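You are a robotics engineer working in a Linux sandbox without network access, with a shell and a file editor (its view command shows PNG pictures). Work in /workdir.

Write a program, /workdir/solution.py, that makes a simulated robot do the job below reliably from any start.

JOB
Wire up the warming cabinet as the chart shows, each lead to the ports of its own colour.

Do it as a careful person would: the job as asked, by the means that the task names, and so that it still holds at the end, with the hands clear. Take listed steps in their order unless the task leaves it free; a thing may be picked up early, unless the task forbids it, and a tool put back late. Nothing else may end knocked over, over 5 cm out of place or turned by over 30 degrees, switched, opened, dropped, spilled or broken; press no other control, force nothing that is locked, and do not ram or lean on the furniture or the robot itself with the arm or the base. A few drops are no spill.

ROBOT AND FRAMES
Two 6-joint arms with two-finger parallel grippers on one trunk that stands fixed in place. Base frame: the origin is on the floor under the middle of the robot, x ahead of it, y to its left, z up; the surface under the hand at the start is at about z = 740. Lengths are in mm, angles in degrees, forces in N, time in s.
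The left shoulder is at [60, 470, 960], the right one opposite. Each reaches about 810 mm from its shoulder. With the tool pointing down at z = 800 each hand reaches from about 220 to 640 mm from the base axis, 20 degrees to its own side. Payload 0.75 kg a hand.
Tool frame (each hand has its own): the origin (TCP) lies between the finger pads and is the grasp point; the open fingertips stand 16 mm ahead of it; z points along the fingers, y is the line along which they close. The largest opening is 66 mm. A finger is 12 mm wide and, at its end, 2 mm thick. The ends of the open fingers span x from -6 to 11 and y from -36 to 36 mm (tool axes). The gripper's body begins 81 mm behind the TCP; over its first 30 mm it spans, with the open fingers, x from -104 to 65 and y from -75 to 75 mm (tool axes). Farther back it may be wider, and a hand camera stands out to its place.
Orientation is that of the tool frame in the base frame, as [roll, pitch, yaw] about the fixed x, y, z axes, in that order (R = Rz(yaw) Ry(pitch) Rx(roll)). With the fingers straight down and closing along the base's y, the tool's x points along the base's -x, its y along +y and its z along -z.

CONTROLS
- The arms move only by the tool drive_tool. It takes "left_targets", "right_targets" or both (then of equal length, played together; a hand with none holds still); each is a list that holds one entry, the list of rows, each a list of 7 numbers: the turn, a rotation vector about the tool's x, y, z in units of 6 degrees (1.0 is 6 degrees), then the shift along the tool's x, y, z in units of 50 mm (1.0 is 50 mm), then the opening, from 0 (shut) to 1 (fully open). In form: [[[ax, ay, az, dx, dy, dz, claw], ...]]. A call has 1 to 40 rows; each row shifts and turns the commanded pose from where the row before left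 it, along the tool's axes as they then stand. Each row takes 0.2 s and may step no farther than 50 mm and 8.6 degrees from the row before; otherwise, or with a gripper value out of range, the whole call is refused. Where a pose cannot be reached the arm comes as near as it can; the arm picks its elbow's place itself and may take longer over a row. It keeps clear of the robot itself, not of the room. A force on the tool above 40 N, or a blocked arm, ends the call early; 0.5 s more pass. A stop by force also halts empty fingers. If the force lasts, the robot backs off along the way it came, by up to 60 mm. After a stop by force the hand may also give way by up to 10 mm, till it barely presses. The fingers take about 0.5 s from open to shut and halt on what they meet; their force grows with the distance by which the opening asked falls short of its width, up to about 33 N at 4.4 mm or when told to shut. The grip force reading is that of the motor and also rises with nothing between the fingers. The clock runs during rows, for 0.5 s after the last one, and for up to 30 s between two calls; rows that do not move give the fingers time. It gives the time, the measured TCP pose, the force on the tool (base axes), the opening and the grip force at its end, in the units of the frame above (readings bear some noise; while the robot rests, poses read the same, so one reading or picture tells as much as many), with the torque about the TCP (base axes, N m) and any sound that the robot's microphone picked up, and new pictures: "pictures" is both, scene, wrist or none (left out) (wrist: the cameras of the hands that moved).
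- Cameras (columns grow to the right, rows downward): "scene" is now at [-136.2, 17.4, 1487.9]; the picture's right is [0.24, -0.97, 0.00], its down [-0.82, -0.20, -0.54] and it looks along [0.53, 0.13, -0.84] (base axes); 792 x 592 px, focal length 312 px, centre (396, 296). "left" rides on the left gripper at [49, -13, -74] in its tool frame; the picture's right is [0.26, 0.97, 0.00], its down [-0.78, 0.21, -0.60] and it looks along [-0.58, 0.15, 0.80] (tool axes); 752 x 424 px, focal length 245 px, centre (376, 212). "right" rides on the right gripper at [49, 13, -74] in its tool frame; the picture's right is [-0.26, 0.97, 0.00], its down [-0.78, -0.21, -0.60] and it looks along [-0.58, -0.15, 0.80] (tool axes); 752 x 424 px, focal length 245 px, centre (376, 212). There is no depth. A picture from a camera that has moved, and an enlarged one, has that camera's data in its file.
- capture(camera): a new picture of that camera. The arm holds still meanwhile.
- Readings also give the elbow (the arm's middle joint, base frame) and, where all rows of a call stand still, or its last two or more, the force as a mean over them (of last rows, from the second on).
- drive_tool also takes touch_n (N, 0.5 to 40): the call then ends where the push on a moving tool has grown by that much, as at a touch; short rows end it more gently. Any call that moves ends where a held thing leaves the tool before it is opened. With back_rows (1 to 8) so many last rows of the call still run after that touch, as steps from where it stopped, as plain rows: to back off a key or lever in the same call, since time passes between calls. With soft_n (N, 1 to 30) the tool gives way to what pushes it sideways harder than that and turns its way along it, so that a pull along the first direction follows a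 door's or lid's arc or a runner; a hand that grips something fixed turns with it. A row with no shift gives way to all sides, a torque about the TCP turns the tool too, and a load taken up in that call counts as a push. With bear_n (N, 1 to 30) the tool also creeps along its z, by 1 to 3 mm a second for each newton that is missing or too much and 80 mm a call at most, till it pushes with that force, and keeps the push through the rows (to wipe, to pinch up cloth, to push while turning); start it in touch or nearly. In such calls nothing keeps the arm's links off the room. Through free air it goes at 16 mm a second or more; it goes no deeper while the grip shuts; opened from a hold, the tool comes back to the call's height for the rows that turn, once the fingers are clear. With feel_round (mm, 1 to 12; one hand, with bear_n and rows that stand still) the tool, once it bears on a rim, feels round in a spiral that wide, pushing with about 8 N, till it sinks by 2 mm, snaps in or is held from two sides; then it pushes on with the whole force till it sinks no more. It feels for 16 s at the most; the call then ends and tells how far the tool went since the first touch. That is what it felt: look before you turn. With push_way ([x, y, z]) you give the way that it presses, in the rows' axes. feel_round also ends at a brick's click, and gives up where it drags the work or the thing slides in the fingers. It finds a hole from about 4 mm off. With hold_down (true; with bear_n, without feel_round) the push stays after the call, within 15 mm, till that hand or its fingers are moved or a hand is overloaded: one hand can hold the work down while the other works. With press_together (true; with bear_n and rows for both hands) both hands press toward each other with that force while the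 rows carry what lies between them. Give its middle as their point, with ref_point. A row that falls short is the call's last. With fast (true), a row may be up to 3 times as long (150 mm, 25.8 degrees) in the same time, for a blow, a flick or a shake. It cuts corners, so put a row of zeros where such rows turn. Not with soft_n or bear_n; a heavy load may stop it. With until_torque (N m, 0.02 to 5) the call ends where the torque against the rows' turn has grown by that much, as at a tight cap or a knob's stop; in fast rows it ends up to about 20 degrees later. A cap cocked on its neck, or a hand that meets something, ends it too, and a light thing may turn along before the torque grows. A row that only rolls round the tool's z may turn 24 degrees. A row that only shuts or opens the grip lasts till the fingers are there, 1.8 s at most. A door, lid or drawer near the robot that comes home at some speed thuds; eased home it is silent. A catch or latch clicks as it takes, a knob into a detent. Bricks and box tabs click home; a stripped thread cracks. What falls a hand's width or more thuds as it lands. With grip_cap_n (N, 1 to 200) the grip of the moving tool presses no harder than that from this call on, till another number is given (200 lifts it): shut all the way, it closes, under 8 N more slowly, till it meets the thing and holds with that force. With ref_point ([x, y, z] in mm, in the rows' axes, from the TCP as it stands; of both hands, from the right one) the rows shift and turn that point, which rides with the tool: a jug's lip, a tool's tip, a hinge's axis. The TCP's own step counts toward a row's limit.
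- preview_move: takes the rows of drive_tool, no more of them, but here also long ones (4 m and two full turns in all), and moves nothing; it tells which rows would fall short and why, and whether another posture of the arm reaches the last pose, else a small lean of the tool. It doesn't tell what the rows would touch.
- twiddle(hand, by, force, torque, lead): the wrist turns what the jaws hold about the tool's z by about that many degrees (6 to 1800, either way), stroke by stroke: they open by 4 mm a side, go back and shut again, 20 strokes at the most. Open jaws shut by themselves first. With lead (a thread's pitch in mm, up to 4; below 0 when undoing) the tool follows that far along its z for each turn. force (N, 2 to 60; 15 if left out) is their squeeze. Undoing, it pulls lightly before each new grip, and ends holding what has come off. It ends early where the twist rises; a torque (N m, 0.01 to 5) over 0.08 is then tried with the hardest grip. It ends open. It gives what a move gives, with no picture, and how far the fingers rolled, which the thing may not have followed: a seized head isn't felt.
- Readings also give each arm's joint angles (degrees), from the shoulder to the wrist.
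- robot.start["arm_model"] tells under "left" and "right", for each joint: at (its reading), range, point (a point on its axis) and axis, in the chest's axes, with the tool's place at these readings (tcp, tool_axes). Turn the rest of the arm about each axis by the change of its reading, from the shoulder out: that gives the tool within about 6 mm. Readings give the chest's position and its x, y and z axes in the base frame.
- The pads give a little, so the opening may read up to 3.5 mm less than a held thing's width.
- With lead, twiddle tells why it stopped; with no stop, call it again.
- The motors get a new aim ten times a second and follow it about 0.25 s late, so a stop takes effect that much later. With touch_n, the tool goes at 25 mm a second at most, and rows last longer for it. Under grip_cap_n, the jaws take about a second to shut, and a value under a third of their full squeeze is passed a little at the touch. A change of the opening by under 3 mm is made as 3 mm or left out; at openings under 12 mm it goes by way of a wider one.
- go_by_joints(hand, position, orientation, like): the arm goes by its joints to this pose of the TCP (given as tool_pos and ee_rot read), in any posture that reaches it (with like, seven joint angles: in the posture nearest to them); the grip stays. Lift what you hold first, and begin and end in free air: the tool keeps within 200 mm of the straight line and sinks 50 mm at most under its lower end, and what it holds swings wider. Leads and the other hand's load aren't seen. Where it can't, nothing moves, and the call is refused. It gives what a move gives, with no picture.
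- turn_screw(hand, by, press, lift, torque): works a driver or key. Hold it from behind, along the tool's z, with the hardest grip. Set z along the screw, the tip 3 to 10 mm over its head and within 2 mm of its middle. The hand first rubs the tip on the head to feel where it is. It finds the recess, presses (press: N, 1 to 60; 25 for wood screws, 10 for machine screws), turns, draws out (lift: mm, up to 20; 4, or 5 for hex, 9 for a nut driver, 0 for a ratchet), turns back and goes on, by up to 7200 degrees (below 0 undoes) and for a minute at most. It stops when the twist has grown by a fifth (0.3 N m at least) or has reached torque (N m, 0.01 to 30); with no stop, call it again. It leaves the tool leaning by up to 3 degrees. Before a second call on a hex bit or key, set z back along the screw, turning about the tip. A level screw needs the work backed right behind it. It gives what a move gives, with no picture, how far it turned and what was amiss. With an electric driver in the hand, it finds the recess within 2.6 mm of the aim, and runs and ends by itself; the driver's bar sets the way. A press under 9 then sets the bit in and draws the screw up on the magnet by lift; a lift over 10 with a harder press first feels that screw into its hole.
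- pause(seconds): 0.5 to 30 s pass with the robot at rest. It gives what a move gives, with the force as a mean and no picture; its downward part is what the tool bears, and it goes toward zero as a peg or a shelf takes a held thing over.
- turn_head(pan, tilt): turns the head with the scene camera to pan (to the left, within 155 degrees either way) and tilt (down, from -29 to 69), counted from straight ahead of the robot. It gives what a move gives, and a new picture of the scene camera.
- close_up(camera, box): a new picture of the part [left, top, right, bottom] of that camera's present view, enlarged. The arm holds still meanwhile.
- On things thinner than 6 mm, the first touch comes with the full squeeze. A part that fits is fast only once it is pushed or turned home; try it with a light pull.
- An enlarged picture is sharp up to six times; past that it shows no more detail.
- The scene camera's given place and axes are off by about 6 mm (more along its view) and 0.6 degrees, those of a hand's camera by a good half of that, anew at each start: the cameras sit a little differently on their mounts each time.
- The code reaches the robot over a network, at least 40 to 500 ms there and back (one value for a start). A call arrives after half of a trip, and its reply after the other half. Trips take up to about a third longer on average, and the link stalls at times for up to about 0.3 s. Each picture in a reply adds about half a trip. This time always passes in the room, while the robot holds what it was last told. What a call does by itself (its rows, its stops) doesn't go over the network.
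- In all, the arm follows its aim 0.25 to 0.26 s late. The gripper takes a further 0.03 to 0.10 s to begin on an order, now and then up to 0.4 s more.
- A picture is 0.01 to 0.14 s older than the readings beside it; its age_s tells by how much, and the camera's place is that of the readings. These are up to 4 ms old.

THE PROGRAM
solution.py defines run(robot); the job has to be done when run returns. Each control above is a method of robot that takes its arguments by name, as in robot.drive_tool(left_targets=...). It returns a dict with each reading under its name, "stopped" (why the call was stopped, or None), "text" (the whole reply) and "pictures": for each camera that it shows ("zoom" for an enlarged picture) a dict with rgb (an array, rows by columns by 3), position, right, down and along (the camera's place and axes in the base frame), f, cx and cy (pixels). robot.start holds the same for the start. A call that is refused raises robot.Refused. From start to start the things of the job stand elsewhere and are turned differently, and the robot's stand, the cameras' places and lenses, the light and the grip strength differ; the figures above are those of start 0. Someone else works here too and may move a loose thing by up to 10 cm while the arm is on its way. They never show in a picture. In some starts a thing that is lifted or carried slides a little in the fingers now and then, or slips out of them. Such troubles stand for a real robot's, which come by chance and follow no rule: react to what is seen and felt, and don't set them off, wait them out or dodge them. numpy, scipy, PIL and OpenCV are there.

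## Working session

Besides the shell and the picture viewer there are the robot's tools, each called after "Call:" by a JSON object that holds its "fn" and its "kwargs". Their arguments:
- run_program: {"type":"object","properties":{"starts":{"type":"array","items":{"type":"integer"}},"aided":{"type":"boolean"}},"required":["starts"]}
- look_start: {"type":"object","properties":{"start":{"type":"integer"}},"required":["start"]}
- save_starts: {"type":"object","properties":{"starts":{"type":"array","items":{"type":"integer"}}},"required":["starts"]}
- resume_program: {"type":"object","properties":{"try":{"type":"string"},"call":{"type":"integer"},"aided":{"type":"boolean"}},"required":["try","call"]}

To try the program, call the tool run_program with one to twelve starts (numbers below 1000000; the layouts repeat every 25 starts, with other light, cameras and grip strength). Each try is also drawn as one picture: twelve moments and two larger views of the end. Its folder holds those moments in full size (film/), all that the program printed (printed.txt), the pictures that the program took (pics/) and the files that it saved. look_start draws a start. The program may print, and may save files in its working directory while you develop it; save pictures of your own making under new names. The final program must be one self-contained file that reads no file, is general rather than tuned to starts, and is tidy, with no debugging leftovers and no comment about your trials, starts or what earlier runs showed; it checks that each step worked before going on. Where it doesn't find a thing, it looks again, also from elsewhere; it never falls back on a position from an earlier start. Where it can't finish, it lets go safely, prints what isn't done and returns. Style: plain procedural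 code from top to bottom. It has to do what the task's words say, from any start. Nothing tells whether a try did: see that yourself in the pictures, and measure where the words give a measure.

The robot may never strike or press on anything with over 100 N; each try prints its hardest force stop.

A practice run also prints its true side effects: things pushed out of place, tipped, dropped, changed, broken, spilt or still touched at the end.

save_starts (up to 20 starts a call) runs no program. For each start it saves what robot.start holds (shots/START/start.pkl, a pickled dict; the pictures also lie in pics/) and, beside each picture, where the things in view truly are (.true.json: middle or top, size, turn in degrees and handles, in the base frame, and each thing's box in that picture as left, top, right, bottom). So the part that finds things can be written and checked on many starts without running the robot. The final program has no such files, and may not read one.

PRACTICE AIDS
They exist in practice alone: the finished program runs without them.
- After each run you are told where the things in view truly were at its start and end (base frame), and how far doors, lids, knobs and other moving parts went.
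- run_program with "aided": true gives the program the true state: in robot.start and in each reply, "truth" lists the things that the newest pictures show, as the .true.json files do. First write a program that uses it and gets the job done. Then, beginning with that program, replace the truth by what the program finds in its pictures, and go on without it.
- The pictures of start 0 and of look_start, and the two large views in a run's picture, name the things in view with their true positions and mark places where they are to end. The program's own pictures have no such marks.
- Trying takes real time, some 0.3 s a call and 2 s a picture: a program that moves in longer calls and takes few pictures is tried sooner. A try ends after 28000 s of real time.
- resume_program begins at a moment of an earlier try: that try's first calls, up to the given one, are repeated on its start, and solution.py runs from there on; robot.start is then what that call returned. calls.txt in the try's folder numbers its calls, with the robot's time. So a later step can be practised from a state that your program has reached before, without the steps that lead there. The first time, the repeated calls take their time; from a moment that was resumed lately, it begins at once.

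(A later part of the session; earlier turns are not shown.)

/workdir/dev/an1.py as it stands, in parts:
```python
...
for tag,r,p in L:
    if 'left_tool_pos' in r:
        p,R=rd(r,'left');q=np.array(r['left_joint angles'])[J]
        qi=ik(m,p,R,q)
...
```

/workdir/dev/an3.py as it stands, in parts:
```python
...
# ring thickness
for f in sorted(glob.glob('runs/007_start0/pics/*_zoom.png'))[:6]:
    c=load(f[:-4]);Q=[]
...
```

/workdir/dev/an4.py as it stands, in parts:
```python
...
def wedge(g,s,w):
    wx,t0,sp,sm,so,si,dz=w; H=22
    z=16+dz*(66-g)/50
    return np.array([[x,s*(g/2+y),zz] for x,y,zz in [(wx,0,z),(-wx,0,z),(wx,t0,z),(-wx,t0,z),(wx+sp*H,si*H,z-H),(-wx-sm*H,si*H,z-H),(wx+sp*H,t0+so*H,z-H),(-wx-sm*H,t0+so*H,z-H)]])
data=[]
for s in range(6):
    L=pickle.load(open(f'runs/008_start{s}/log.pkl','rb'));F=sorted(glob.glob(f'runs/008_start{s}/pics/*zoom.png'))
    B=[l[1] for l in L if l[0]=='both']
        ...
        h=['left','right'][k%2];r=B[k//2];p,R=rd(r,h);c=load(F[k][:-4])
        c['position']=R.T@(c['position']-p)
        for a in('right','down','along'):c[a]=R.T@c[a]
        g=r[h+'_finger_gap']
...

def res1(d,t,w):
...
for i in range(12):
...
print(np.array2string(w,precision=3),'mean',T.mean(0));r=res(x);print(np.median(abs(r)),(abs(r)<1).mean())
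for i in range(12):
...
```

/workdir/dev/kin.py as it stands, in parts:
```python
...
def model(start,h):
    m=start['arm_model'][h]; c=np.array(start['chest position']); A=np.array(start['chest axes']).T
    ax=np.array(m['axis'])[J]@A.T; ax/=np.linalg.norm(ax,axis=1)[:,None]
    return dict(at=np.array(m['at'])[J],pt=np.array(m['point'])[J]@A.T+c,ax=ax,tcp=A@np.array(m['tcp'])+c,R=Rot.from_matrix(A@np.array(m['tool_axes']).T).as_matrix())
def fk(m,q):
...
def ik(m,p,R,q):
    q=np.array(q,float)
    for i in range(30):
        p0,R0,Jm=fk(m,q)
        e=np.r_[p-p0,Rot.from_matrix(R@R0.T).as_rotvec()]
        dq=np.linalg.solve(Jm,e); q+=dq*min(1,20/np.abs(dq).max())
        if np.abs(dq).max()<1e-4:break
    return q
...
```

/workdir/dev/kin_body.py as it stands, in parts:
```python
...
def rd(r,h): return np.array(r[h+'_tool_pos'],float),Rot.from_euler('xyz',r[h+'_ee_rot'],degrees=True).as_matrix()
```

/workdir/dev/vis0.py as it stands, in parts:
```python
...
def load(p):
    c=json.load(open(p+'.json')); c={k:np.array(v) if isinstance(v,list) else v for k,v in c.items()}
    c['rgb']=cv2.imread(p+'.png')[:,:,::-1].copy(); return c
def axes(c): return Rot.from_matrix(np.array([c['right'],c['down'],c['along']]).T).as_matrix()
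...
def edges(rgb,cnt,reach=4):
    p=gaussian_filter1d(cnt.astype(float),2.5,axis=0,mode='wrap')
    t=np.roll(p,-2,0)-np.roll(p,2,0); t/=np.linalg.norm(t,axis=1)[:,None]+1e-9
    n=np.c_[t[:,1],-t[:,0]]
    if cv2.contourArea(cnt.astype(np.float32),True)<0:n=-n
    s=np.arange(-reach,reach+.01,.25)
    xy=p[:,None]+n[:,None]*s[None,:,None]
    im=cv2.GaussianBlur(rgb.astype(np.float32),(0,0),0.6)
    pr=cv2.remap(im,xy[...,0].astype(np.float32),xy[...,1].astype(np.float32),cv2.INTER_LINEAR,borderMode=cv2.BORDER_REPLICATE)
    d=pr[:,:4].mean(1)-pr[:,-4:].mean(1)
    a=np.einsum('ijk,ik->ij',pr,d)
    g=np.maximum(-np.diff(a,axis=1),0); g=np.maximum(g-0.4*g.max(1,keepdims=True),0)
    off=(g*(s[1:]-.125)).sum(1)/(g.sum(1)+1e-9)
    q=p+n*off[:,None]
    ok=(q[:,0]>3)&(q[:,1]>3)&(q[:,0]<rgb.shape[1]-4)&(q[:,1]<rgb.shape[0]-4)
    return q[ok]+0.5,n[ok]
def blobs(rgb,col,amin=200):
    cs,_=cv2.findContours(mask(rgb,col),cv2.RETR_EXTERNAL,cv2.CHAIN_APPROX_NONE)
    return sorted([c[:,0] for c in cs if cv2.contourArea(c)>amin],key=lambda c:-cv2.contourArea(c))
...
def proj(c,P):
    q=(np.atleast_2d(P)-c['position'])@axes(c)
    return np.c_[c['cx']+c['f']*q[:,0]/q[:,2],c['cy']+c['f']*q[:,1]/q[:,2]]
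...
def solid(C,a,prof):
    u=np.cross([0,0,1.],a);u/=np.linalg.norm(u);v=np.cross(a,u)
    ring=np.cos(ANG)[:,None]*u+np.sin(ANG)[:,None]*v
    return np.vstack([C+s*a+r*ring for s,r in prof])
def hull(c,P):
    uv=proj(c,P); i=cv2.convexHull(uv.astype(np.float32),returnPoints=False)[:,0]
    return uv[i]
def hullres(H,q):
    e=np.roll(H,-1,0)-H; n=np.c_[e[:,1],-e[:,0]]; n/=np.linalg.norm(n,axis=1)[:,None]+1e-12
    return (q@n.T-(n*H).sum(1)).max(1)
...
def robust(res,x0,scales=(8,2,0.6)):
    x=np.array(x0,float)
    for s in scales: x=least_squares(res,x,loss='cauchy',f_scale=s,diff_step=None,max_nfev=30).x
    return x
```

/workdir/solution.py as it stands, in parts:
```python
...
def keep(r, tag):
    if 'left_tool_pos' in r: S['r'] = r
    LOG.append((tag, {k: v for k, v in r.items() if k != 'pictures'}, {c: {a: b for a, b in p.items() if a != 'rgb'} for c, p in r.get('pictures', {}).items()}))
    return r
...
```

View /workdir/dev/a.png

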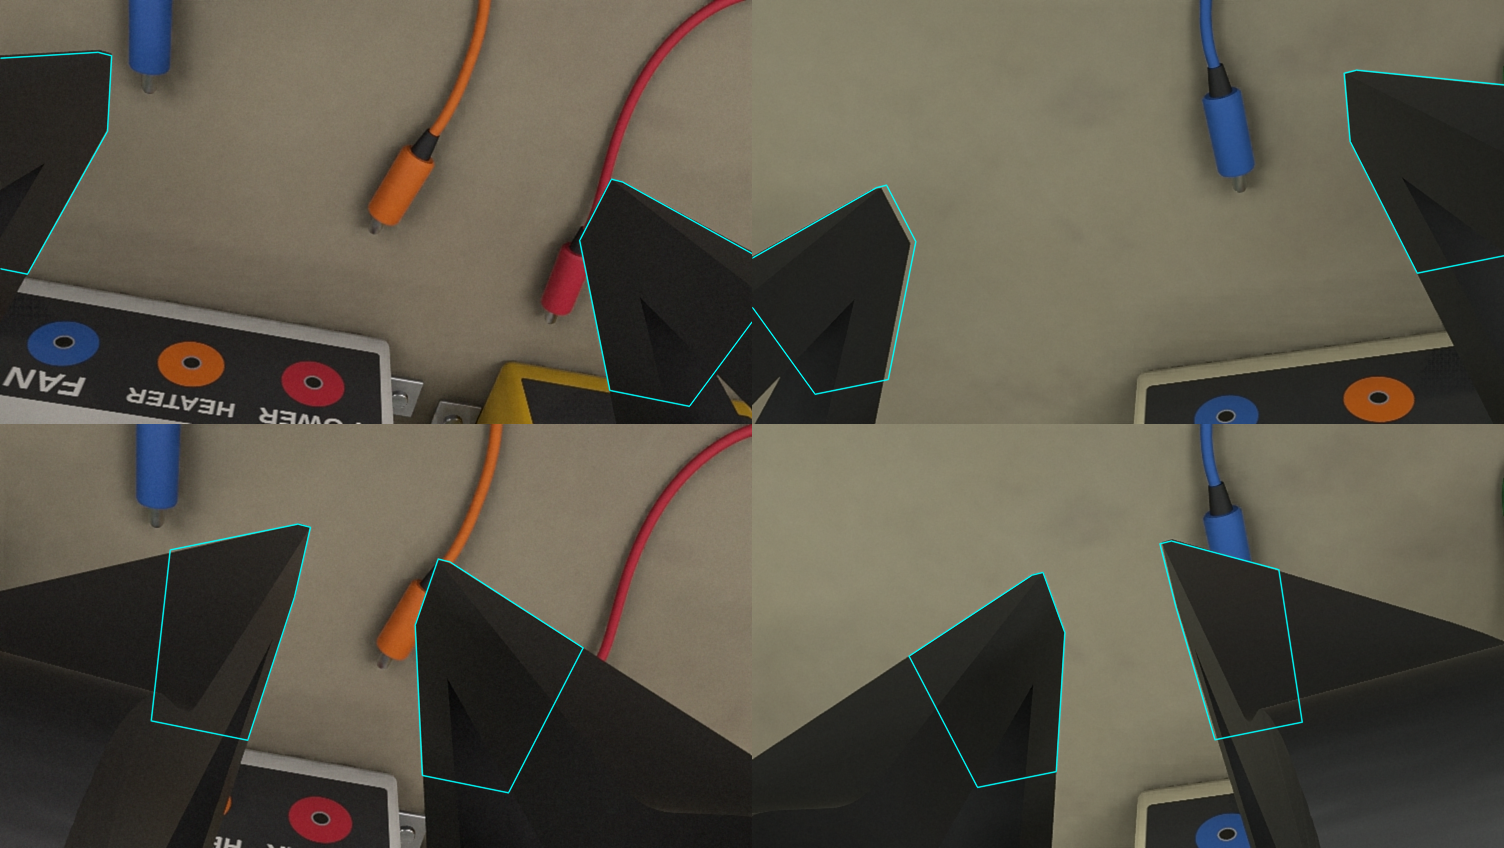

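```bash
cd /workdir; python3 - <<'E'
s=open('dev/an4.py').read()
i=s.index('def res1')
s=s[:i]+'''
def res1(d,t,w):
    i,c,g,Q=d;R=Rot.from_rotvec(np.radians(t[3:6])).as_matrix()
    return np.concatenate([hullres(hull(c,wedge(g,sg,w)@R.T+t[:3]),q) for sg,q in zip((-1,1),Q)])
w=np.array([5,1.6,.2,.3,.5,0.0,0]);T=np.zeros((12,6))
def fit1(i,t0,w,sc):
    return robust(lambda t:np.r_[np.concatenate([res1(d,t,w) for d in data if d[0]==i]),t[3:]*0.3],t0,sc)
for i in range(12):
    T[i,:3]=robust(lambda t:np.concatenate([res1(d,np.r_[t,0,0,0],w) for d in data if d[0]==i]),[2,0,0],(20,6,3))
from scipy.sparse import lil_matrix
def res(x): return np.r_[np.concatenate([res1(d,x[7+6*d[0]:13+6*d[0]],x[:7]) for d in data]),np.repeat(x[7:].reshape(-1,6)[:,3:].ravel()*0.5,4)]
x=np.r_[w,T.ravel()]
sp=lil_matrix((len(res(x)),len(x)),dtype=int);k=0
for d in data:
    n=len(d[3][0])+len(d[3][1]);sp[k:k+n,:7]=1;sp[k:k+n,7+6*d[0]:13+6*d[0]]=1;k+=n
for i in range(12): sp[k+12*i:k+12*i+12,7+6*i:13+6*i]=1
from scipy.optimize._numdiff import approx_derivative,group_columns
gr=group_columns(sp)
for sc in (4,2,1,.5,.5):
    for it in range(8):
        r=res(x);Jm=approx_derivative(res,x,method='2-point',abs_step=1e-4,sparsity=(sp.tocsr(),gr)).toarray()
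        W=1/(1+(r/sc)**2)
        x=x-np.linalg.solve(Jm.T@(Jm*W[:,None])+1e-3*np.eye(len(x)),Jm.T@(W*r))
w=x[:7];T=x[7:].reshape(-1,6)
print(np.array2string(w,precision=3),'mean',T.mean(0));r=res(x);print(np.median(abs(r)),(abs(r)<1).mean())
for i in range(12):
    print(T[i],[np.median(abs(res1(d,T[i],w))).round(2) for d in data if d[0]==i])
'''
open('dev/an4.py','w').write(s)
E
python3 dev/an4.py
```

```text
[ 5.068  1.597  0.181  0.319  0.512  0.088 -0.35 ] mean [ 2.81 -1.2   1.69  0.8   0.32  0.61]
0.5813602670902753 0.6166603367514876
[ 5.4  -3.23 -0.98  0.24  1.09  0.28] [np.float64(0.43), np.float64(0.9)]
[ 1.44 -1.73  4.82  2.05  1.3   1.15] [np.float64(0.35), np.float64(1.03)]
[ 3.51 -2.93  1.02  1.45  0.28  1.87] [np.float64(2.13), np.float64(0.42)]
[-1.21 -2.34  6.21  4.8  -0.6   2.87] [np.float64(1.06), np.float64(1.77)]
[ 8.46 -5.24 -6.45 -1.15 -0.21 -0.37] [np.float64(0.76), np.float64(0.63)]
[ 2.13 -0.79  1.39 -0.33  0.63 -0.16] [np.float64(0.14), np.float64(1.03)]
[ 2.93  0.82  5.07 -1.01  0.06 -0.46] [np.float64(0.25), np.float64(0.58)]
[ 5.46  2.63 -2.81  1.47  0.24  1.17] [np.float64(0.41), np.float64(0.69)]
[-2.15 -1.6   5.09  0.79  0.86  0.44] [np.float64(0.36), np.float64(0.38)]
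[ 2.17 -3.96  1.49 -0.04  0.29 -0.2 ] [np.float64(0.18), np.float64(2.21)]
[ 5.26  0.48 -0.87 -0.22 -0.2   0.34] [np.float64(0.21), np.float64(1.29)]
[0.3  3.53 6.25 1.58 0.07 0.41] [np.float64(0.23), np.float64(3.06)]
```

```bash
cd /workdir; python3 - <<'E'
s=open('dev/an4.py').read()
i=s.index('def res1')
s=s[:i]+'''
def res1(d,t,w):
    i,c,g,Q=d
    off=t[3:5] if g<50 else (0,0)
    return np.concatenate([hullres(hull(c,wedge(g,sg,w)+t[:3]+[0,o,0]),q) for sg,q,o in zip((-1,1),Q,off)])
w=np.array([5,1.6,.2,.3,.5,0.05,0]);T=np.zeros((12,5))
for i in range(12):
    T[i,:3]=robust(lambda t:np.concatenate([res1(d,np.r_[t,0,0],w) for d in data if d[0]==i]),[2,0,0],(20,6,3))
from scipy.sparse import lil_matrix
def res(x): return np.concatenate([res1(d,x[7+5*d[0]:12+5*d[0]],x[:7]) for d in data])
x=np.r_[w,T.ravel()]
sp=lil_matrix((len(res(x)),len(x)),dtype=int);k=0
for d in data:
    n=len(d[3][0])+len(d[3][1]);sp[k:k+n,:7]=1;sp[k:k+n,7+5*d[0]:12+5*d[0]]=1;k+=n
from scipy.optimize._numdiff import approx_derivative,group_columns
gr=group_columns(sp)
for sc in (4,2,1,.5,.5):
    for it in range(8):
        r=res(x);Jm=approx_derivative(res,x,method='2-point',abs_step=1e-4,sparsity=(sp.tocsr(),gr)).toarray()
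        W=1/(1+(r/sc)**2)
        x=x-np.linalg.solve(Jm.T@(Jm*W[:,None])+1e-3*np.eye(len(x)),Jm.T@(W*r))
w=x[:7];T=x[7:].reshape(-1,5)
print(np.array2string(w,precision=3),'mean',T.mean(0));r=res(x);print(np.median(abs(r)),(abs(r)<1).mean())
for i in range(12):
    print(T[i],[(d[2],float(np.median(abs(res1(d,T[i],w))).round(2))) for d in data if d[0]==i])
'''
open('dev/an4.py','w').write(s)
E
python3 dev/an4.py
```

```text
[ 5.053  1.682  0.164  0.366  0.54   0.103 -0.49 ] mean [ 2.98 -1.6   1.56  0.29  0.18]
0.3799702236721174 0.6611218568665377
[ 5.57 -3.35 -1.07  0.11 -0.02] [(65.9, 0.65), (16.9, 0.62)]
[ 1.84 -2.68  4.33  0.52  0.55] [(65.9, 0.15), (16.9, 0.67)]
[ 3.27 -3.94  1.5   0.51  0.63] [(66.0, 3.27), (16.8, 0.18)]
[-0.54 -4.53  5.35  1.26  1.05] [(66.0, 0.2), (16.1, 2.06)]
[ 8.52 -4.71 -6.49 -0.29 -0.23] [(65.9, 0.79), (16.3, 0.26)]
[ 2.24 -0.67  1.38  0.02 -0.14] [(65.9, 0.25), (16.2, 1.2)]
[ 3.14  1.27  4.84 -0.2  -0.38] [(65.9, 0.18), (16.8, 0.3)]
[ 5.75  1.78 -3.08  0.63  0.4 ] [(65.9, 2.68), (16.4, 0.16)]
[-2.02 -1.91  5.15  0.24  0.04] [(66.0, 0.26), (17.0, 0.36)]
[ 2.28 -3.91  1.51 -0.01 -0.18] [(66.0, 0.23), (16.0, 2.18)]
[ 5.35  0.42 -0.28  0.21  0.2 ] [(66.0, 0.63), (16.6, 0.42)]
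[0.37 2.98 5.62 0.41 0.19] [(66.0, 0.24), (16.2, 0.94)]
```

```bash
cd /workdir; python3 - <<'E'
s=open('dev/an4.py').read()
s=s.replace("c['position']=R.T@(c['position']-p)","p,R=rd(L[0][1],h);c0=L[0][2][h];c['position']=R.T@(c0['position']-p)").replace("c[a]=R.T@c[a]","c[a]=R.T@c0[a]")
s+="\nfor d in data[:8]: print(d[1]['position'],d[1]['along'],d[1]['right'],d[1]['f'])"
open('dev/an4.py','w').write(s)
E
python3 dev/an4.py
```

```text
[ 5.026  1.751  0.163  0.369  0.532  0.104 -0.238] mean [ 3.06 -1.39  1.11  0.1  -0.07]
0.33497434896073397 0.7123092836824412
[ 5.64 -3.02 -1.53  0.11 -0.02] [(65.9, 0.39), (16.9, 0.33)]
[ 1.88 -1.98  4.47  0.1   0.03] [(65.9, 0.17), (16.9, 0.29)]
[ 3.83 -3.65  0.13  0.19  0.12] [(66.0, 1.68), (16.8, 0.19)]
[-0.98 -3.55  5.54  0.05 -0.05] [(66.0, 0.23), (16.1, 0.35)]
[ 8.47 -5.36 -7.2  -0.01 -0.05] [(65.9, 0.36), (16.3, 0.24)]
[ 2.82 -0.36  1.39  0.11 -0.21] [(65.9, 0.16), (16.2, 0.46)]
[ 3.4   0.9   3.99  0.12 -0.15] [(65.9, 0.22), (16.8, 0.31)]
[ 5.91  2.33 -3.64  0.15 -0.24] [(65.9, 0.92), (16.4, 0.25)]
[-2.29 -1.79  5.04  0.1  -0.06] [(66.0, 0.37), (17.0, 0.45)]
[ 2.18 -3.82  1.4   0.13  0.  ] [(66.0, 0.27), (16.0, 0.3)]
[ 5.53  0.23 -1.78  0.13 -0.09] [(66.0, 1.01), (16.6, 0.26)]
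[ 0.3   3.36  5.55  0.02 -0.09] [(66.0, 0.68), (16.2, 0.39)]
[ 48.32 -13.57 -73.68] [-0.58  0.15  0.8 ] [0.26 0.97 0.  ] 735.9
[ 48.61  12.47 -72.66] [-0.58 -0.15  0.8 ] [-0.26  0.97  0.  ] 736.5
[ 48.32 -13.57 -73.68] [-0.58  0.15  0.8 ] [0.26 0.97 0.  ] 735.9
[ 48.61  12.47 -72.66] [-0.58 -0.15  0.8 ] [-0.26  0.97  0.  ] 736.5
[ 48.69 -13.77 -73.46] [-0.58  0.15  0.8 ] [0.26 0.97 0.  ] 736.2
[ 48.43  12.15 -72.79] [-0.58 -0.15  0.8 ] [-0.26  0.97  0.  ] 736.2
[ 48.69 -13.77 -73.46] [-0.58  0.15  0.8 ] [0.26 0.97 0.  ] 736.2
[ 48.43  12.15 -72.79] [-0.58 -0.15  0.8 ] [-0.26  0.97  0.  ] 736.2
```

```bash
cd /workdir; cat > dev/an5.py <<'E'
import sys,glob,pickle
sys.path.insert(0,'dev')
from vis0 import *
from kin import *
for run in ('runs/007_start0','runs/007_start25'):
    L=pickle.load(open(run+'/log.pkl','rb'));st=L[0][1];m=model(st,'left');p,R=rd(st,'left');c0=L[0][2]['left']
    t=R.T@(c0['position']-p);M=R.T@axes(c0)
    qs=[];q=None
    for tag,r,pp in L:
        if 'left_tool_pos' in r:q=np.array(r['left_joint angles'])[J]
        if tag=='zoom':qs.append(q)
    obs=[]
    for f,q in zip(sorted(glob.glob(run+'/pics/*_zoom.png')),qs):
        c=load(f[:-4]);Q=[]
        for col,y in (('blue',119),('orange',169)):
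            Q.append(edges(c['rgb'],min(blobs(c['rgb'],col),key=lambda b:np.linalg.norm(b.mean(0)-proj(c,[500,y,777]))))[0])
        def res(x):
            R=Rot.from_euler('xyz',x[3:6],degrees=True).as_matrix(); pr=[(0,13.1)]
            return np.r_[hullres(hull(c,solid(x[:3]-25*R[:,1],R[:,0],pr)),Q[0]),hullres(hull(c,solid(x[:3]+25*R[:,1],R[:,0],pr)),Q[1])]
        x=robust(res,[495,150,777,0,3,3]);A=axes(c)
        Rt=A@M.T;pt=c['position']-Rt@t
        obs.append((ik(m,pt,Rt,q),A.T@(x[:3]-c['position']),A.T@Rot.from_euler('xyz',x[3:6],degrees=True).as_matrix()))
    def res(x,sag):
        out=[]
        for q,Cc,Rc in obs:
            Jm=fk(m,q)[2]*180/np.pi
            dq=x[:6]+(x[16:22]*(-Jm[2]/400) if sag else 0)
            p,R,_=fk(m,q+dq);A=R@M@Rot.from_rotvec(np.radians(x[9:12])).as_matrix()
            out.append(np.r_[p+R@(t+x[6:9])+A@Cc-x[12:15],2*np.degrees(Rot.from_matrix(A@Rc@Rot.from_euler('z',-x[15],degrees=True).as_matrix()).as_rotvec())])
        return np.r_[np.ravel(out),x[:6]*.03,x[6:9]*.1,x[9:12]*.5,x[16:]*.1,(x[12:16]-[500,144,777,0])*[.05,.05,.1,.3]]
    for sag in (0,1):
        s=least_squares(res,np.r_[np.zeros(12),500,144,777,0,np.zeros(6)],args=(sag,))
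        print(run,'dq',s.x[:6],'cam',s.x[6:12],'box',s.x[12:16],'sag',s.x[16:]);print('  rms',s.fun[:6*len(obs)].reshape(-1,6).std(0)*[1,1,1,.5,.5,.5])
E
python3 dev/an5.py
```

```text
runs/007_start0 dq [ 0.42 -0.04  0.4  -1.95 -2.78 -0.7 ] cam [-0.84  2.57  2.44 -0.68  0.21  0.07] box [503.   141.43 780.3    0.08] sag [0. 0. 0. 0. 0. 0.]
  rms [0.23 0.23 0.31 0.14 0.22 0.11]
runs/007_start0 dq [ 0.42 -0.11  0.87 -2.01 -2.75 -0.68] cam [-0.73  2.56  2.65 -0.64  0.21  0.06] box [503.07 141.41 780.24   0.07] sag [-0.    0.05 -0.74  0.13 -0.16 -0.  ]
  rms [0.27 0.17 0.29 0.12 0.22 0.12]
runs/007_start25 dq [ 0.42 -0.13  0.42 -1.97 -2.78 -1.19] cam [ 0.94  3.92  5.14 -0.57 -0.   -0.17] box [503.33 141.74 780.8   -0.04] sag [0. 0. 0. 0. 0. 0.]
  rms [0.27 0.29 0.41 0.17 0.27 0.07]
runs/007_start25 dq [ 0.42 -0.06  0.76 -2.03 -2.77 -1.15] cam [ 1.16  3.82  5.89 -0.59 -0.02 -0.19] box [503.46 141.62 779.72  -0.04] sag [-0.   -0.01 -0.57  0.49  0.02 -0.  ]
  rms [0.33 0.24 0.37 0.16 0.28 0.08]
```

```bash
cd /workdir; mkdir -p src; cat > src/a_head.py <<'E'
"""Wire up the warming cabinet: push every plug into a port of its own colour.

The head camera finds the ports and the loose plugs. Each arm then calibrates
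its camera on its own fingertips and its joints on the ports. Plug by plug, a
hand measures the plug, takes it, lines it up with its port, pushes it home
and checks that it is seated. Lengths are in mm, angles in degrees.
"""
import math
from types import SimpleNamespace

import cv2
import numpy as np
from scipy.ndimage import gaussian_filter1d
from scipy.optimize import least_squares
from scipy.spatial.transform import Rotation

# The bench and the things on it.
BENCH_Z = 740.0
PORT_HEIGHT = 40.0
RING_RADIUS = 13.1
PLUG_RADIUS = 7.0
PLUG_HALF = 15.0
BARREL = [(-15.0, 6.2), (-14.2, 7.0), (14.2, 7.0), (15.0, 6.2)]
RING = [(0.0, RING_RADIUS)]
PIN_LENGTH = {"green": 14.0, "red": 10.0, "blue": 10.0, "orange": 10.0}
PORT_COUNT = {"green": 1, "red": 2, "blue": 2, "orange": 2}
# Middle hue, hue tolerance and least saturation.
HUES = {"green": (135, 30, 0.36), "red": (351, 15, 0.45),
        "blue": (218, 18, 0.42), "orange": (24, 12, 0.58)}

# The robot.
JOINTS = [0, 1, 3, 4, 5, 6]
FULL_GAP = 66.0
FINGERTIP = np.array([3.0, 0.0, 17.0])
UP = np.array([0.0, 0.0, 1.0])

# The map of the bench: its far left corner, its size in pixels, mm a pixel.
MAP_CORNER = np.array([700.0, 620.0])
MAP_SIZE = (2480, 1020)
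MAP_STEP = 0.5


E
cat > src/b_geo.py <<'E'
# ---------------------------------------------------------------- geometry

def unit(v):
    return v / np.linalg.norm(v)


def turn(vector):
    """Rotation matrix of a rotation vector in degrees."""
    return cv2.Rodrigues(np.radians(np.asarray(vector, float)))[0]


def turn_vector(matrix):
    return Rotation.from_matrix(matrix).as_rotvec(degrees=True)


def heading(yaw, pitch=0.0):
    yaw, pitch = math.radians(yaw), math.radians(pitch)
    return np.array([math.cos(yaw) * math.cos(pitch), math.sin(yaw) * math.cos(pitch), math.sin(pitch)])


def yaw_pitch(axis):
    return [math.degrees(math.atan2(axis[1], axis[0])),
            math.degrees(math.atan2(axis[2], math.hypot(axis[0], axis[1])))]


def angle_between(a, b):
    return math.degrees(math.atan2(np.linalg.norm(np.cross(a, b)), a @ b))


def axis_frame(axis):
    """Frame with x along the axis and y level."""
    side = unit(np.cross(UP, axis))
    return np.column_stack([axis, side, np.cross(axis, side)])


def hand_axes(yaw, tilt):
    """Tool axes with the fingers tilted from straight down toward the heading yaw."""
    return turn([0, 0, yaw]) @ turn([0, 180 - tilt, 0])


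def robust_fit(residuals, guess, scales):
    """Least squares that heeds outliers less and less."""
    for scale in scales:
        guess = least_squares(residuals, guess, loss="cauchy", f_scale=scale, max_nfev=25).x
    return guess


# -------------------------------------------------------------- kinematics

def make_arm(start, name):
    """What is known of one arm: its chain, its camera, its errors and its state."""
    model = start["arm_model"][name]
    chest, chest_axes = np.array(start["chest position"]), np.array(start["chest axes"]).T
    arm = SimpleNamespace(
        name=name, side=1 if name == "left" else -1,
        zero=np.array(model["at"])[JOINTS], limits=np.array(model["range"])[JOINTS],
        points=np.array(model["point"])[JOINTS] @ chest_axes.T + chest,
        axes=[unit(chest_axes @ model["axis"][j]) for j in JOINTS],
        tcp=chest_axes @ model["tcp"] + chest,
        tool=Rotation.from_matrix(chest_axes @ np.array(model["tool_axes"]).T).as_matrix(),
        offset=np.zeros(6), sightings=[], ports={}, opening=1.0, aim=None,
        lag={1: np.array([0.1, -0.3, 0.15, 0.3, 0.3, 0.1]), -1: np.array([-0.2, -2.0, -0.6, -0.4, -0.5, -0.15])})
    take_readings(arm, start)
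    camera = as_view(start["pictures"][name])
    position, axes, _ = chain(arm, arm.q)
    arm.camera = SimpleNamespace(position=axes.T @ (camera.position - position), axes=axes.T @ camera.axes,
                                 f=camera.f, centre=camera.centre)
    arm.given_camera = arm.camera.position.copy()
    return arm


def chain(arm, q):
    """Tool position, tool axes and Jacobian (per degree) for these joint angles."""
    axes, shift, hinges, pivots = np.eye(3), np.zeros(3), [], []
    for axis, point, angle in zip(arm.axes, arm.points, q - arm.zero):
        hinges.append(axes @ axis)
        pivots.append(axes @ point + shift)
        axes = axes @ turn(axis * angle)
        shift = pivots[-1] - axes @ point
    position = axes @ arm.tcp + shift
    hinges = np.array(hinges)
    return position, axes @ arm.tool, np.vstack([np.radians(np.cross(hinges, position - pivots)).T, hinges.T])


def tool_pose(arm, q=None):
    """Where the tool truly is at these joint readings (the present ones if left out)."""
    return chain(arm, (arm.q if q is None else q) + arm.offset)[:2]


def solve_chain(arm, position, axes, q):
    """Joint angles near q that give the pose, and how far they miss it."""
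    for _ in range(40):
        at, at_axes, jacobian = chain(arm, q)
        miss = np.r_[position - at, turn_vector(axes @ at_axes.T)]
        if np.abs(miss).max() < 1e-3:
            break
        step = np.linalg.solve(jacobian.T @ jacobian + 1e-5 * np.eye(6), jacobian.T @ miss)
        q = q + step * min(1.0, 15.0 / np.abs(step).max())
    return q, np.abs(miss).max()


def joints_for(arm, position, axes, near):
    """Joint readings near the given ones that truly put the tool there, or None."""
    q, miss = solve_chain(arm, position, axes, near + arm.offset)
    q = (q - arm.offset + 180) % 360 - 180
    inside = np.all(q > arm.limits[:, 0] + 4) and np.all(q < arm.limits[:, 1] - 4)
    return q if miss < 0.05 and inside and q[2] > 15 else None


def postures_for(arm, position, axes):
    """The postures, with the wrist bent either way, that put the tool there."""
    wrist = position - 200 * axes[:, 2] - arm.points[1]
    swing = -arm.side * math.degrees(math.atan2(wrist[1], wrist[0]))
    for roll in (0, 90, -90):
        q = joints_for(arm, position, axes, np.array([swing, 20.0, 100.0, roll, 40.0, swing - roll]))
        if q is not None:
            flipped = joints_for(arm, position, axes, q * [1, 1, 1, 1, -1, 1] + [0, 0, 0, 180, 0, 180])
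            return [q] if flipped is None else [q, flipped]
    return []


def nearest_posture(arm, position, axes):
    return min(postures_for(arm, position, axes), key=lambda q: np.abs(q - arm.q).sum(), default=None)


E
cat > src/c_move.py <<'E'
# ------------------------------------------------------------------ motion

def take_readings(arm, reply):
    position = np.array(reply[arm.name + "_tool_pos"], float)
    axes = Rotation.from_euler("xyz", reply[arm.name + "_ee_rot"], degrees=True).as_matrix()
    arm.q = refine_joints(arm, np.array(reply[arm.name + "_joint angles"])[JOINTS], position, axes)
    arm.gap = reply[arm.name + "_finger_gap"]
    arm.force = np.array(reply[arm.name + "_wrist_force"], float)
    arm.reply = reply


def refine_joints(arm, q, position, axes):
    """Sharpen coarse joint readings with the finer reading of the tool's pose."""
    at, at_axes, jacobian = chain(arm, q)
    weights = np.array([1, 1, 1, 3, 3, 3])
    jacobian = jacobian * weights[:, None]
    miss = np.r_[position - at, turn_vector(axes @ at_axes.T)] * weights
    return q + np.linalg.solve(jacobian.T @ jacobian + 0.02 * np.eye(6), jacobian.T @ miss)


def go_to_posture(robot, arm, q):
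    """Go through free air by the joints. This also makes the arm's aim known."""
    aim = q + np.where(q > arm.q, arm.lag[1], arm.lag[-1])
    position, axes, _ = chain(arm, aim)
    before = arm.q
    reply = robot.go_by_joints(
        hand=arm.name, position=position.tolist(), like=np.insert(aim, 2, 0.0).tolist(),
        orientation=Rotation.from_matrix(axes).as_euler("xyz", degrees=True).tolist())
    take_readings(arm, reply)
    arm.aim = None if reply["stopped"] else aim
    return not reply["stopped"]


def drive(robot, arm, aims, rest=1, **options):
    """Play a list of joint aims as rows, then rest for some rows."""
    position, axes, _ = chain(arm, arm.aim if arm.aim is not None else arm.q)
    rows = []
    for aim in aims:
        new_position, new_axes, _ = chain(arm, aim)
        rows.append([*(turn_vector(axes.T @ new_axes) / 6), *(axes.T @ (new_position - position) / 50), arm.opening])
        position, axes = new_position, new_axes
    rows += [[0, 0, 0, 0, 0, 0, arm.opening]] * rest
    reply = robot.drive_tool(**{arm.name + "_targets": [np.array(rows, float).tolist()]}, **options)
    take_readings(arm, reply)
    if reply["stopped"]:
        arm.aim = None
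    elif aims and arm.aim is not None:
        arm.aim = aims[-1]
    return not reply["stopped"]


def set_gap(robot, arm, gap):
    arm.opening = gap / FULL_GAP
    return drive(robot, arm, [], rest=2)


def line_of_joints(arm, position, axes, step):
    """Joint readings along the straight way from the present pose, or None."""
    start, start_axes = tool_pose(arm)
    swing = turn_vector(axes @ start_axes.T)
    count = min(36, math.ceil(max(np.linalg.norm(position - start) / step, np.linalg.norm(swing) / 4, 1)))
    path = [arm.q]
    for share in np.arange(1, count + 1) / count:
        path.append(joints_for(arm, start + share * (position - start), turn(share * swing) @ start_axes, path[-1]))
        if path[-1] is None:
            return None
    return path[1:]


def stroke(robot, arm, position, axes, step=10.0, learn=True):
    """Move in a straight line, aiming past each joint's goal by the lag that its friction causes."""
    path = line_of_joints(arm, position, axes, step)
    if path is None:
        return False
    if arm.aim is None:
        return drive(robot, arm, path)
    travel = path[-1] - arm.q
    moving = np.abs(travel) > [0.02, 0.02, 0.02, 0.08, 0.05, 0.15]
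    lag = np.where(moving, np.where(travel > 0, arm.lag[1], arm.lag[-1]), arm.aim - path[-1])
    if not drive(robot, arm, [q + lag for q in path]):
        return False
    if learn:
        for way in (1, -1):
            arm.lag[way] += (moving & (travel * way > 0)) * 0.7 * np.clip(path[-1] - arm.q, -1, 1)
    return True


def settle(robot, arm, position, axes, point, tolerance, tries=6):
    """Correct the pose till that point of the tool is where it should be. Returns what it still misses."""
    for attempt in range(tries + 1):
        at, at_axes = tool_pose(arm)
        miss = position + axes @ point - at - at_axes @ point
        if attempt == tries or (np.all(np.abs(miss) < tolerance)
                                and np.linalg.norm(turn_vector(axes @ at_axes.T)) < 1.2):
            return miss
        if not stroke(robot, arm, position, axes):
            return miss


E
cat > src/d_vis.py <<'E'
# ---------------------------------------------------------------- pictures

def as_view(picture):
    axes = np.column_stack([picture["right"], picture["down"], picture["along"]])
    return SimpleNamespace(rgb=picture["rgb"], position=np.array(picture["position"], float),
                           axes=Rotation.from_matrix(axes).as_matrix(), f=picture["f"],
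                           centre=np.array([picture["cx"], picture["cy"]]))


def project(view, points):
    seen = (np.atleast_2d(points) - view.position) @ view.axes
    return view.centre + view.f * seen[:, :2] / np.maximum(seen[:, 2:], 1.0)


def ray(view, pixel):
    return unit(view.axes @ np.append((pixel - view.centre) / view.f, 1.0))


def at_height(view, direction, z):
    return view.position + direction * (z - view.position[2]) / direction[2]


def enlarge(robot, name, camera, point, times):
    half = camera.centre / times
    middle = np.clip(project(camera, point)[0], half, 2 * camera.centre - half)
    reply = robot.close_up(camera=name, box=[*(middle - half).tolist(), *(middle + half).tolist()])
    return as_view(reply["pictures"]["zoom"])


def hand_view(robot, arm, point, times):
    """An enlarged picture around a point, with the hand camera's true place."""
    position, axes = tool_pose(arm)
    view = enlarge(robot, arm.name, arm.camera, axes.T @ (point - position), times)
    axes = view.axes @ arm.camera.axes.T
    arm.q = refine_joints(arm, arm.q, view.position - axes @ arm.given_camera, axes)
    place_view(arm, view, arm.q)
    return view


def place_view(arm, view, q):
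    view.q = q
    view.tool, view.tool_axes = tool_pose(arm, q)
    view.position = view.tool + view.tool_axes @ arm.camera.position
    view.axes = view.tool_axes @ arm.camera.axes


def as_hsv(rgb):
    return cv2.cvtColor(cv2.GaussianBlur(rgb, (0, 0), 0.9).astype(np.float32) / 255, cv2.COLOR_RGB2HSV)


def colour_mask(hsv, colour):
    hue, tolerance, saturation = HUES[colour]
    return ((np.abs((hsv[..., 0] - hue + 180) % 360 - 180) < tolerance) & (hsv[..., 1] > saturation)
            & (hsv[..., 1] * hsv[..., 2] > 0.07)).astype(np.uint8)


def disc(diameter):
    return cv2.getStructuringElement(cv2.MORPH_ELLIPSE, (int(diameter) | 1,) * 2)


def contours_of(mask, least_area):
    contours = cv2.findContours(mask, cv2.RETR_EXTERNAL, cv2.CHAIN_APPROX_NONE)[0]
    return [contour[:, 0] for contour in contours if cv2.contourArea(contour) > least_area]


def edge_points(view, contours):
    """Every third point of the contours, moved to the steepest change of colour across them."""
    picture = cv2.GaussianBlur(view.rgb.astype(np.float32), (0, 0), 0.6)
    across = np.arange(-4, 4.01, 0.25)
    found = [np.zeros((0, 2))]
    for contour in contours:
        points = gaussian_filter1d(contour.astype(float), 2.5, axis=0, mode="wrap")
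        tangents = np.roll(points, -2, 0) - np.roll(points, 2, 0)
        normals = tangents[::3, ::-1] * [1, -1] / (np.linalg.norm(tangents[::3], axis=1)[:, None] + 1e-9)
        grid = (points[::3, None] + normals[:, None] * across[:, None]).astype(np.float32)
        profiles = cv2.remap(picture, grid[..., 0], grid[..., 1], cv2.INTER_LINEAR, borderMode=cv2.BORDER_REPLICATE)
        contrast = profiles[:, -4:].mean(1) - profiles[:, :4].mean(1)
        slopes = np.maximum(np.diff(np.einsum("ijk,ik->ij", profiles, contrast)), 0)
        slopes = np.maximum(slopes - 0.4 * slopes.max(1, keepdims=True), 0)
        shifts = slopes @ (across[1:] - 0.125) / (slopes.sum(1) + 1e-9)
        found.append(points[::3] + normals * shifts[:, None] + 0.5)
    found = np.vstack(found)
    return found[np.all((found > 4) & (found < np.array(view.rgb.shape[1::-1]) - 4), axis=1)]


def round_body(centre, axis, profile):
    """Points on a body of revolution, given by pairs of place along the axis and radius."""
    angles = np.linspace(0, 2 * np.pi, 64, endpoint=False)
    circle = np.column_stack([np.cos(angles), np.sin(angles)]) @ axis_frame(axis)[:, 1:].T
    return np.vstack([centre + along * axis + radius * circle for along, radius in profile])


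def finger_body(gap, side, length):
    """Corners of the last stretch of one finger, in tool axes."""
    return FINGERTIP + np.array([[x, side * (gap / 2 + y), -back] for back in (0, length)
                                 for x in (5 + 0.163 * back, -5 - 0.369 * back)
                                 for y in (0.104 * back, 1.75 + 0.532 * back)])


def outline(view, body):
    pixels = project(view, body)
    return pixels[cv2.convexHull(pixels.astype(np.float32), returnPoints=False)[:, 0]]


def outside_by(view, body, pixels):
    """How many pixels the points lie outside the outline of a convex body."""
    corners = outline(view, body)
    normals = (np.roll(corners, -1, 0) - corners)[:, ::-1] * [1, -1]
    normals /= np.linalg.norm(normals, axis=1)[:, None] + 1e-12
    return (pixels @ normals.T - (normals * corners).sum(1)).max(1)


def clear_of_fingers(arm, view, pixels):
    for side in (1, -1):
        finger = view.tool + finger_body(arm.gap, side, 60) @ view.tool_axes.T
        pixels = pixels[outside_by(view, finger, pixels) > view.f / 150]
    return pixels


def fit_round_body(view, pixels, profile, centre, axis, firmness, scales=(6, 2, 0.6)):
    """Fit centre and axis to edge points; firmness holds each of the five near its guess.

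    Also gives the length of outline, in mm, that the points agree with."""
    guess = np.r_[centre, yaw_pitch(axis)]

    def misses(x):
        return outside_by(view, round_body(x[:3], heading(*x[3:]), profile), pixels)

    def residuals(x):
        return np.r_[misses(x), np.tile((x - guess) * firmness / 4, 16)]

    x = robust_fit(residuals, guess, scales)
    pixel_size = (x[:3] - view.position) @ view.axes[:, 2] / view.f
    return x[:3], heading(*x[3:]), np.sum(np.abs(misses(x)) < 1.0) * 3.3 * pixel_size


def blobs_near(view, colour, point, areas, reach):
    """Blobs of that colour thicker than a cable, nearest to the point first: (their middle, their edge points)."""
    scale = view.f / max((point - view.position) @ view.axes[:, 2], 1.0)
    mask = colour_mask(as_hsv(view.rgb), colour)
    filled = np.zeros_like(mask)
    cv2.drawContours(filled, contours_of(mask, 20 * scale ** 2), -1, 1, -1)
    thick = cv2.morphologyEx(filled, cv2.MORPH_OPEN, disc(7 * scale))
    expected = project(view, point)[0]
    found = []
    for contour in contours_of(thick, areas[0] * scale ** 2):
        middle = np.array([cv2.moments(contour)[key] for key in ("m10", "m01")]) / cv2.contourArea(contour)
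        if cv2.contourArea(contour) < areas[1] * scale ** 2 and np.linalg.norm(middle - expected) < reach * scale:
            found.append((middle, contour))
    found.sort(key=lambda blob: np.linalg.norm(blob[0] - expected))
    edges = edge_points(view, contours_of(mask, 5 * scale ** 2))
    return [(middle, edges[[cv2.pointPolygonTest(contour, tuple(pixel), True) > -2 * scale for pixel in edges]])
            for middle, contour in found if len(edges)]


E
cat > src/e_survey.py <<'E'
# ------------------------------------------------ the bench, from the head

def park(robot, arm, height=1050.0):
    """Take a hand up and to its side, out of the head camera's view of the bench."""
    position, axes = tool_pose(arm)
    if position[2] < 880:
        stroke(robot, arm, np.array([np.clip(position[0] - 40, 300, 430), position[1], 900.0]), axes, 25)
    return go_to_posture(robot, arm, nearest_posture(arm, np.array([320.0, 470.0 * arm.side, height]), hand_axes(0, 0)))


def map_bench(robot, head):
    """Enlarged head pictures merged into a view from above, true at the height of a lying plug's axis."""
    bench = np.zeros((MAP_SIZE[1], MAP_SIZE[0], 3), np.uint8)
    corners = np.array([[0, 0], [MAP_SIZE[0], 0], MAP_SIZE, [0, MAP_SIZE[1]]], np.float32)
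    for y in (380.0, -380.0, 0.0):
        view = enlarge(robot, "scene", head, np.array([390.0, y, BENCH_Z]), 1250 / head.f)
        pixels = project(view, [from_map(corner) for corner in corners]).astype(np.float32) - 0.5
        bench = cv2.warpPerspective(view.rgb, cv2.getPerspectiveTransform(pixels, corners), MAP_SIZE,
                                    dst=bench, borderMode=cv2.BORDER_TRANSPARENT)
    return bench


def from_map(pixel):
    return np.append(MAP_CORNER - MAP_STEP * np.asarray(pixel)[::-1], BENCH_Z + PLUG_RADIUS)


def map_values(picture, points):
    pixels = np.rint((MAP_CORNER - np.atleast_2d(points)[:, :2]) / MAP_STEP).astype(int)
    return picture[np.clip(pixels[:, 0], 0, MAP_SIZE[1] - 1), np.clip(pixels[:, 1], 0, MAP_SIZE[0] - 1)]


def survey(robot, head):
    """The ports and the plugs that the head camera shows."""
    hsv = as_hsv(map_bench(robot, head))
    light = hsv[..., 2] / np.median(hsv[500:850, 700:1800, 2])
    masks = {colour: colour_mask(hsv, colour) for colour in HUES}
    ports, plugs = [], []
    for colour, mask in masks.items():
        closed = cv2.morphologyEx(mask, cv2.MORPH_CLOSE, disc(1.5 / MAP_STEP))
        for contour, links in zip(*all_contours(closed)):
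            if links[3] >= 0 and cv2.contourArea(contour) < 90 / MAP_STEP ** 2:
                cv2.drawContours(closed, [contour], -1, 1, -1)
        thick = cv2.morphologyEx(closed, cv2.MORPH_OPEN, disc(9 / MAP_STEP))
        for contour in contours_of(thick, 200 / MAP_STEP ** 2):
            moments = cv2.moments(contour)
            if moments["m00"] > 900 / MAP_STEP ** 2:
                continue
            centre = from_map([moments["m10"] / moments["m00"], moments["m01"] / moments["m00"]])
            rim = np.array([from_map(pixel) for pixel in contour[::3]])
            around = np.median(map_values(light, centre + 1.3 * (rim - centre)))
            if around < 0.5 and map_values(mask, centre)[0] == 0:
                place = at_height(head, centre - head.position, BENCH_Z + PORT_HEIGHT)
                ports.append(SimpleNamespace(colour=colour, centre=place, yaw=0.0, filled=False, tries=0))
            elif 0.4 < around < 1.35:
                yaw = 0.5 * math.degrees(math.atan2(2 * moments["mu11"], moments["mu02"] - moments["mu20"]))
                # The black boot marks the end that the cable leaves from.
                axis = max((heading(yaw), -heading(yaw)), key=lambda way: -np.mean(np.sort(map_values(
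                    light, [centre - back * way + side * np.cross(UP, way)
                            for back in range(17, 27) for side in range(-5, 6)]))[:40]))
                plugs.append(SimpleNamespace(colour=colour, centre=centre, axis=axis))
    return ports, plugs, masks


def all_contours(mask):
    contours, links = cv2.findContours(mask, cv2.RETR_CCOMP, cv2.CHAIN_APPROX_SIMPLE)
    return contours, [] if links is None else links[0]


E
cat > src/f_cal.py <<'E'
# ------------------------------------------------------------- calibration

def calibrate_camera(robot, arm):
    """Find the camera's place on the hand from how it sees the open fingertips against the bench."""
    set_gap(robot, arm, FULL_GAP)
    for y, tilt in ((220, -10), (300, -5), (140, -12), (380, -10)):
        go_to_posture(robot, arm, nearest_posture(arm, np.array([320.0, y * arm.side, 930.0]), hand_axes(0, tilt)))
        position, axes = tool_pose(arm)
        view = hand_view(robot, arm, position + axes @ [3, 0, 14], 2.6)
        view.position, view.axes = arm.given_camera, arm.camera.axes
        value = as_hsv(view.rgb)[..., 2]
        dark = (value < 0.55 * np.median(value[:120, 250:500])).astype(np.uint8)
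        edges = edge_points(view, contours_of(cv2.morphologyEx(dark, cv2.MORPH_OPEN, disc(5)), 3000))
        fingers = [finger_body(arm.gap, side, 30) for side in (1, -1)]
        tips = [edges[np.linalg.norm(edges - project(view, finger[0]), axis=1) < 0.17 * view.f] for finger in fingers]
        if min(len(tip) for tip in tips) < 40:
            continue

        def misses(shift):
            return np.concatenate([outside_by(view, finger + shift, tip) for finger, tip in zip(fingers, tips)])

        shift = robust_fit(misses, np.zeros(3), (20, 6, 2, 0.7))
        good = np.abs(misses(shift)) < 1.5
        trace("camera", arm.name, shift, good[:len(tips[0])].mean(), good[len(tips[0]):].mean())
        if min(good[:len(tips[0])].mean(), good[len(tips[0]):].mean()) > 0.6 and np.linalg.norm(shift) < 16:
            arm.camera.position = arm.given_camera - shift
            return True
    return False


def port_pose(arm, ports, index):
    """Centre and inward axis of a port, as this arm has measured it or else as the head has."""
    x = arm.ports.get(index, np.append(ports[index].centre, ports[index].yaw))
    return x[:3], heading(x[3])


def sight_ports(arm, view, ports, reach):
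    """Measure the whole rings of empty ports in a picture and keep them for the calibration."""
    seen = []
    for index, port in enumerate(ports):
        centre, axis = port_pose(arm, ports, index)
        if port.filled or np.any(np.abs(project(view, centre)[0] - view.rgb.shape[1::-1] / np.array(2.0)) > [450, 300]):
            continue
        for middle, pixels in blobs_near(view, port.colour, centre, (200, 1100), reach):
            pixels = clear_of_fingers(arm, view, pixels)
            if len(pixels) < 30:
                continue
            guess = view.position + ray(view, middle) * np.linalg.norm(centre - view.position)
            at, normal, agreeing = fit_round_body(view, pixels, RING, guess, axis, [0.01, 0.01, 0.01, 0.1, 0.1])
            trace("ring", index, at, yaw_pitch(normal), agreeing)
            if agreeing > 0.8 * 2 * math.pi * RING_RADIUS * (1 + normal @ ray(view, middle)) / 2 \
                    and angle_between(normal, axis) < 15 and np.linalg.norm(at - centre) < reach:
                arm.sightings.append((view.q, index, view.axes.T @ (at - view.position), view.axes.T @ normal))
                seen.append(index)
                break
    return seen


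def fit_joint_offsets(arm, ports):
    """The joint offsets and port poses that best explain all sightings of this arm."""
    indices = sorted({sighting[1] for sighting in arm.sightings})
    rough = np.array([np.append(ports[index].centre, ports[index].yaw) for index in indices])

    def residuals(x):
        poses = x[6:].reshape(-1, 4)
        out = [x[:6] / [1.0, 1.0, 1.0, 5.0, 5.0, 5.0], ((poses - rough) / [12.0, 12.0, 4.0, 1.5]).ravel(),
               (poses[:, 2] - poses[:, 2].mean()) / 1.0]
        for q, index, centre, normal in arm.sightings:
            position, axes, _ = chain(arm, q + x[:6])
            camera_axes = axes @ arm.camera.axes
            pose = poses[indices.index(index)]
            miss = camera_axes.T @ (pose[:3] - position - axes @ arm.camera.position) - centre
            out.append((miss - 0.7 * (miss @ unit(centre)) * unit(centre)) / 0.3)
            out.append(np.degrees(camera_axes.T @ heading(pose[3]) - normal) / 1.5)
        return np.concatenate(out)

    guess = [arm.ports.get(index, pose) for index, pose in zip(indices, rough)]
    fit = least_squares(residuals, np.r_[arm.offset, np.ravel(guess)], loss="soft_l1", f_scale=2.0, max_nfev=20)
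    arm.offset = fit.x[:6]
    arm.ports = dict(zip(indices, fit.x[6:].reshape(-1, 4)))
    trace("offsets", arm.name, arm.offset, len(arm.sightings), np.sqrt(np.mean(fit.fun ** 2)), arm.ports)


def look_at(robot, arm, point, yaw, tilt, distance, spin=0.0):
    """Bring the hand camera to that distance from a point, facing it."""
    axes = hand_axes(yaw, tilt) @ turn([0, 0, spin])
    q = nearest_posture(arm, point - axes @ (arm.camera.position + distance * arm.camera.axes[:, 2]), axes)
    return q is not None and go_to_posture(robot, arm, q) and drive(robot, arm, [], rest=2)


def calibrate_joints(robot, arm, ports):
    """Look at the ports on the arm's own side from several postures."""
    own = sorted(range(len(ports)), key=lambda index: -arm.side * ports[index].centre[1])
    views = 0
    for index, yaw, tilt, spin in ((1, -10, 10, 0), (1, -35, 30, 0), (1, 25, 25, 0), (0, 0, 35, 0),
                                   (2, -15, 35, 0), (1, -10, 10, 25), (0, -20, 15, 0), (2, -30, 15, 0)):
        centre = port_pose(arm, ports, own[index])[0]
        if views < 6 and look_at(robot, arm, centre, yaw * arm.side, tilt, 215.0, spin * arm.side):
            if sight_ports(arm, hand_view(robot, arm, centre, 2.5), ports, 55.0):
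                views += 1
                fit_joint_offsets(arm, ports)
    return views >= 4


E
cat > dev/trace.py <<'E'
import pickle
np.set_printoptions(precision=2, suppress=True, linewidth=220)
def _fmt(a):
    if isinstance(a, (float, np.floating)): return '%.2f' % a
    if isinstance(a, (list, tuple)) and a and isinstance(a[0], (float, np.floating)): return str(np.array(a))
    return str(a).replace('array', '').replace('\n', ' ')
def trace(*a):
    with open('trace.txt', 'a') as f: f.write(' '.join(_fmt(x) for x in a) + '\n')
class Spy:
    def __init__(s, robot): s.__dict__['r'] = robot; s.__dict__['n'] = [0]
    def __getattr__(s, k):
        v = getattr(s.r, k)
        if k in ('start', 'Refused'): return v
        def call(**kw):
            out = v(**kw); s.n[0] += 1
            extra = [l for l in out['text'].split('\n') if not l.startswith(('t:', 'left_', 'right_', 'chest', 'head pan', 'left joints', 'right joints')) and 'times; it has' not in l]
            if extra or out['stopped']: trace('   #%d' % s.n[0], k, out.get('t'), extra, out['stopped'])
            return out
        return call
_hv = hand_view
_views = [0]
def hand_view(robot, arm, point, times):
    v = _hv(robot, arm, point, times); _views[0] += 1
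    cv2.imwrite('v%03d.png' % _views[0], v.rgb[:, :, ::-1])
    d = {k: x for k, x in vars(v).items() if k != 'rgb'}; d.update(gap=arm.gap, point=point, hand=arm.name)
    pickle.dump(d, open('v%03d.pkl' % _views[0], 'wb'))
    trace('view', _views[0], 'call', robot.n[0])
    return v
E
cat > dev/t5.py <<'E'
def run(robot):
    robot = Spy(robot)
    arms = [make_arm(robot.start, name) for name in ("left", "right")]
    for arm in arms:
        calibrate_camera(robot, arm); park(robot, arm)
    head = as_view(robot.turn_head(pan=0, tilt=52)["pictures"]["scene"])
    ports, plugs, masks = survey(robot, head)
    ports.sort(key=lambda p: -p.centre[1])
    for p in ports + plugs: trace(p)
    for arm in arms:
        trace(calibrate_joints(robot, arm, ports)); park(robot, arm)
E
cat src/[a-f]_*.py dev/trace.py dev/t5.py > solution.py
```

```text
(no output)
```

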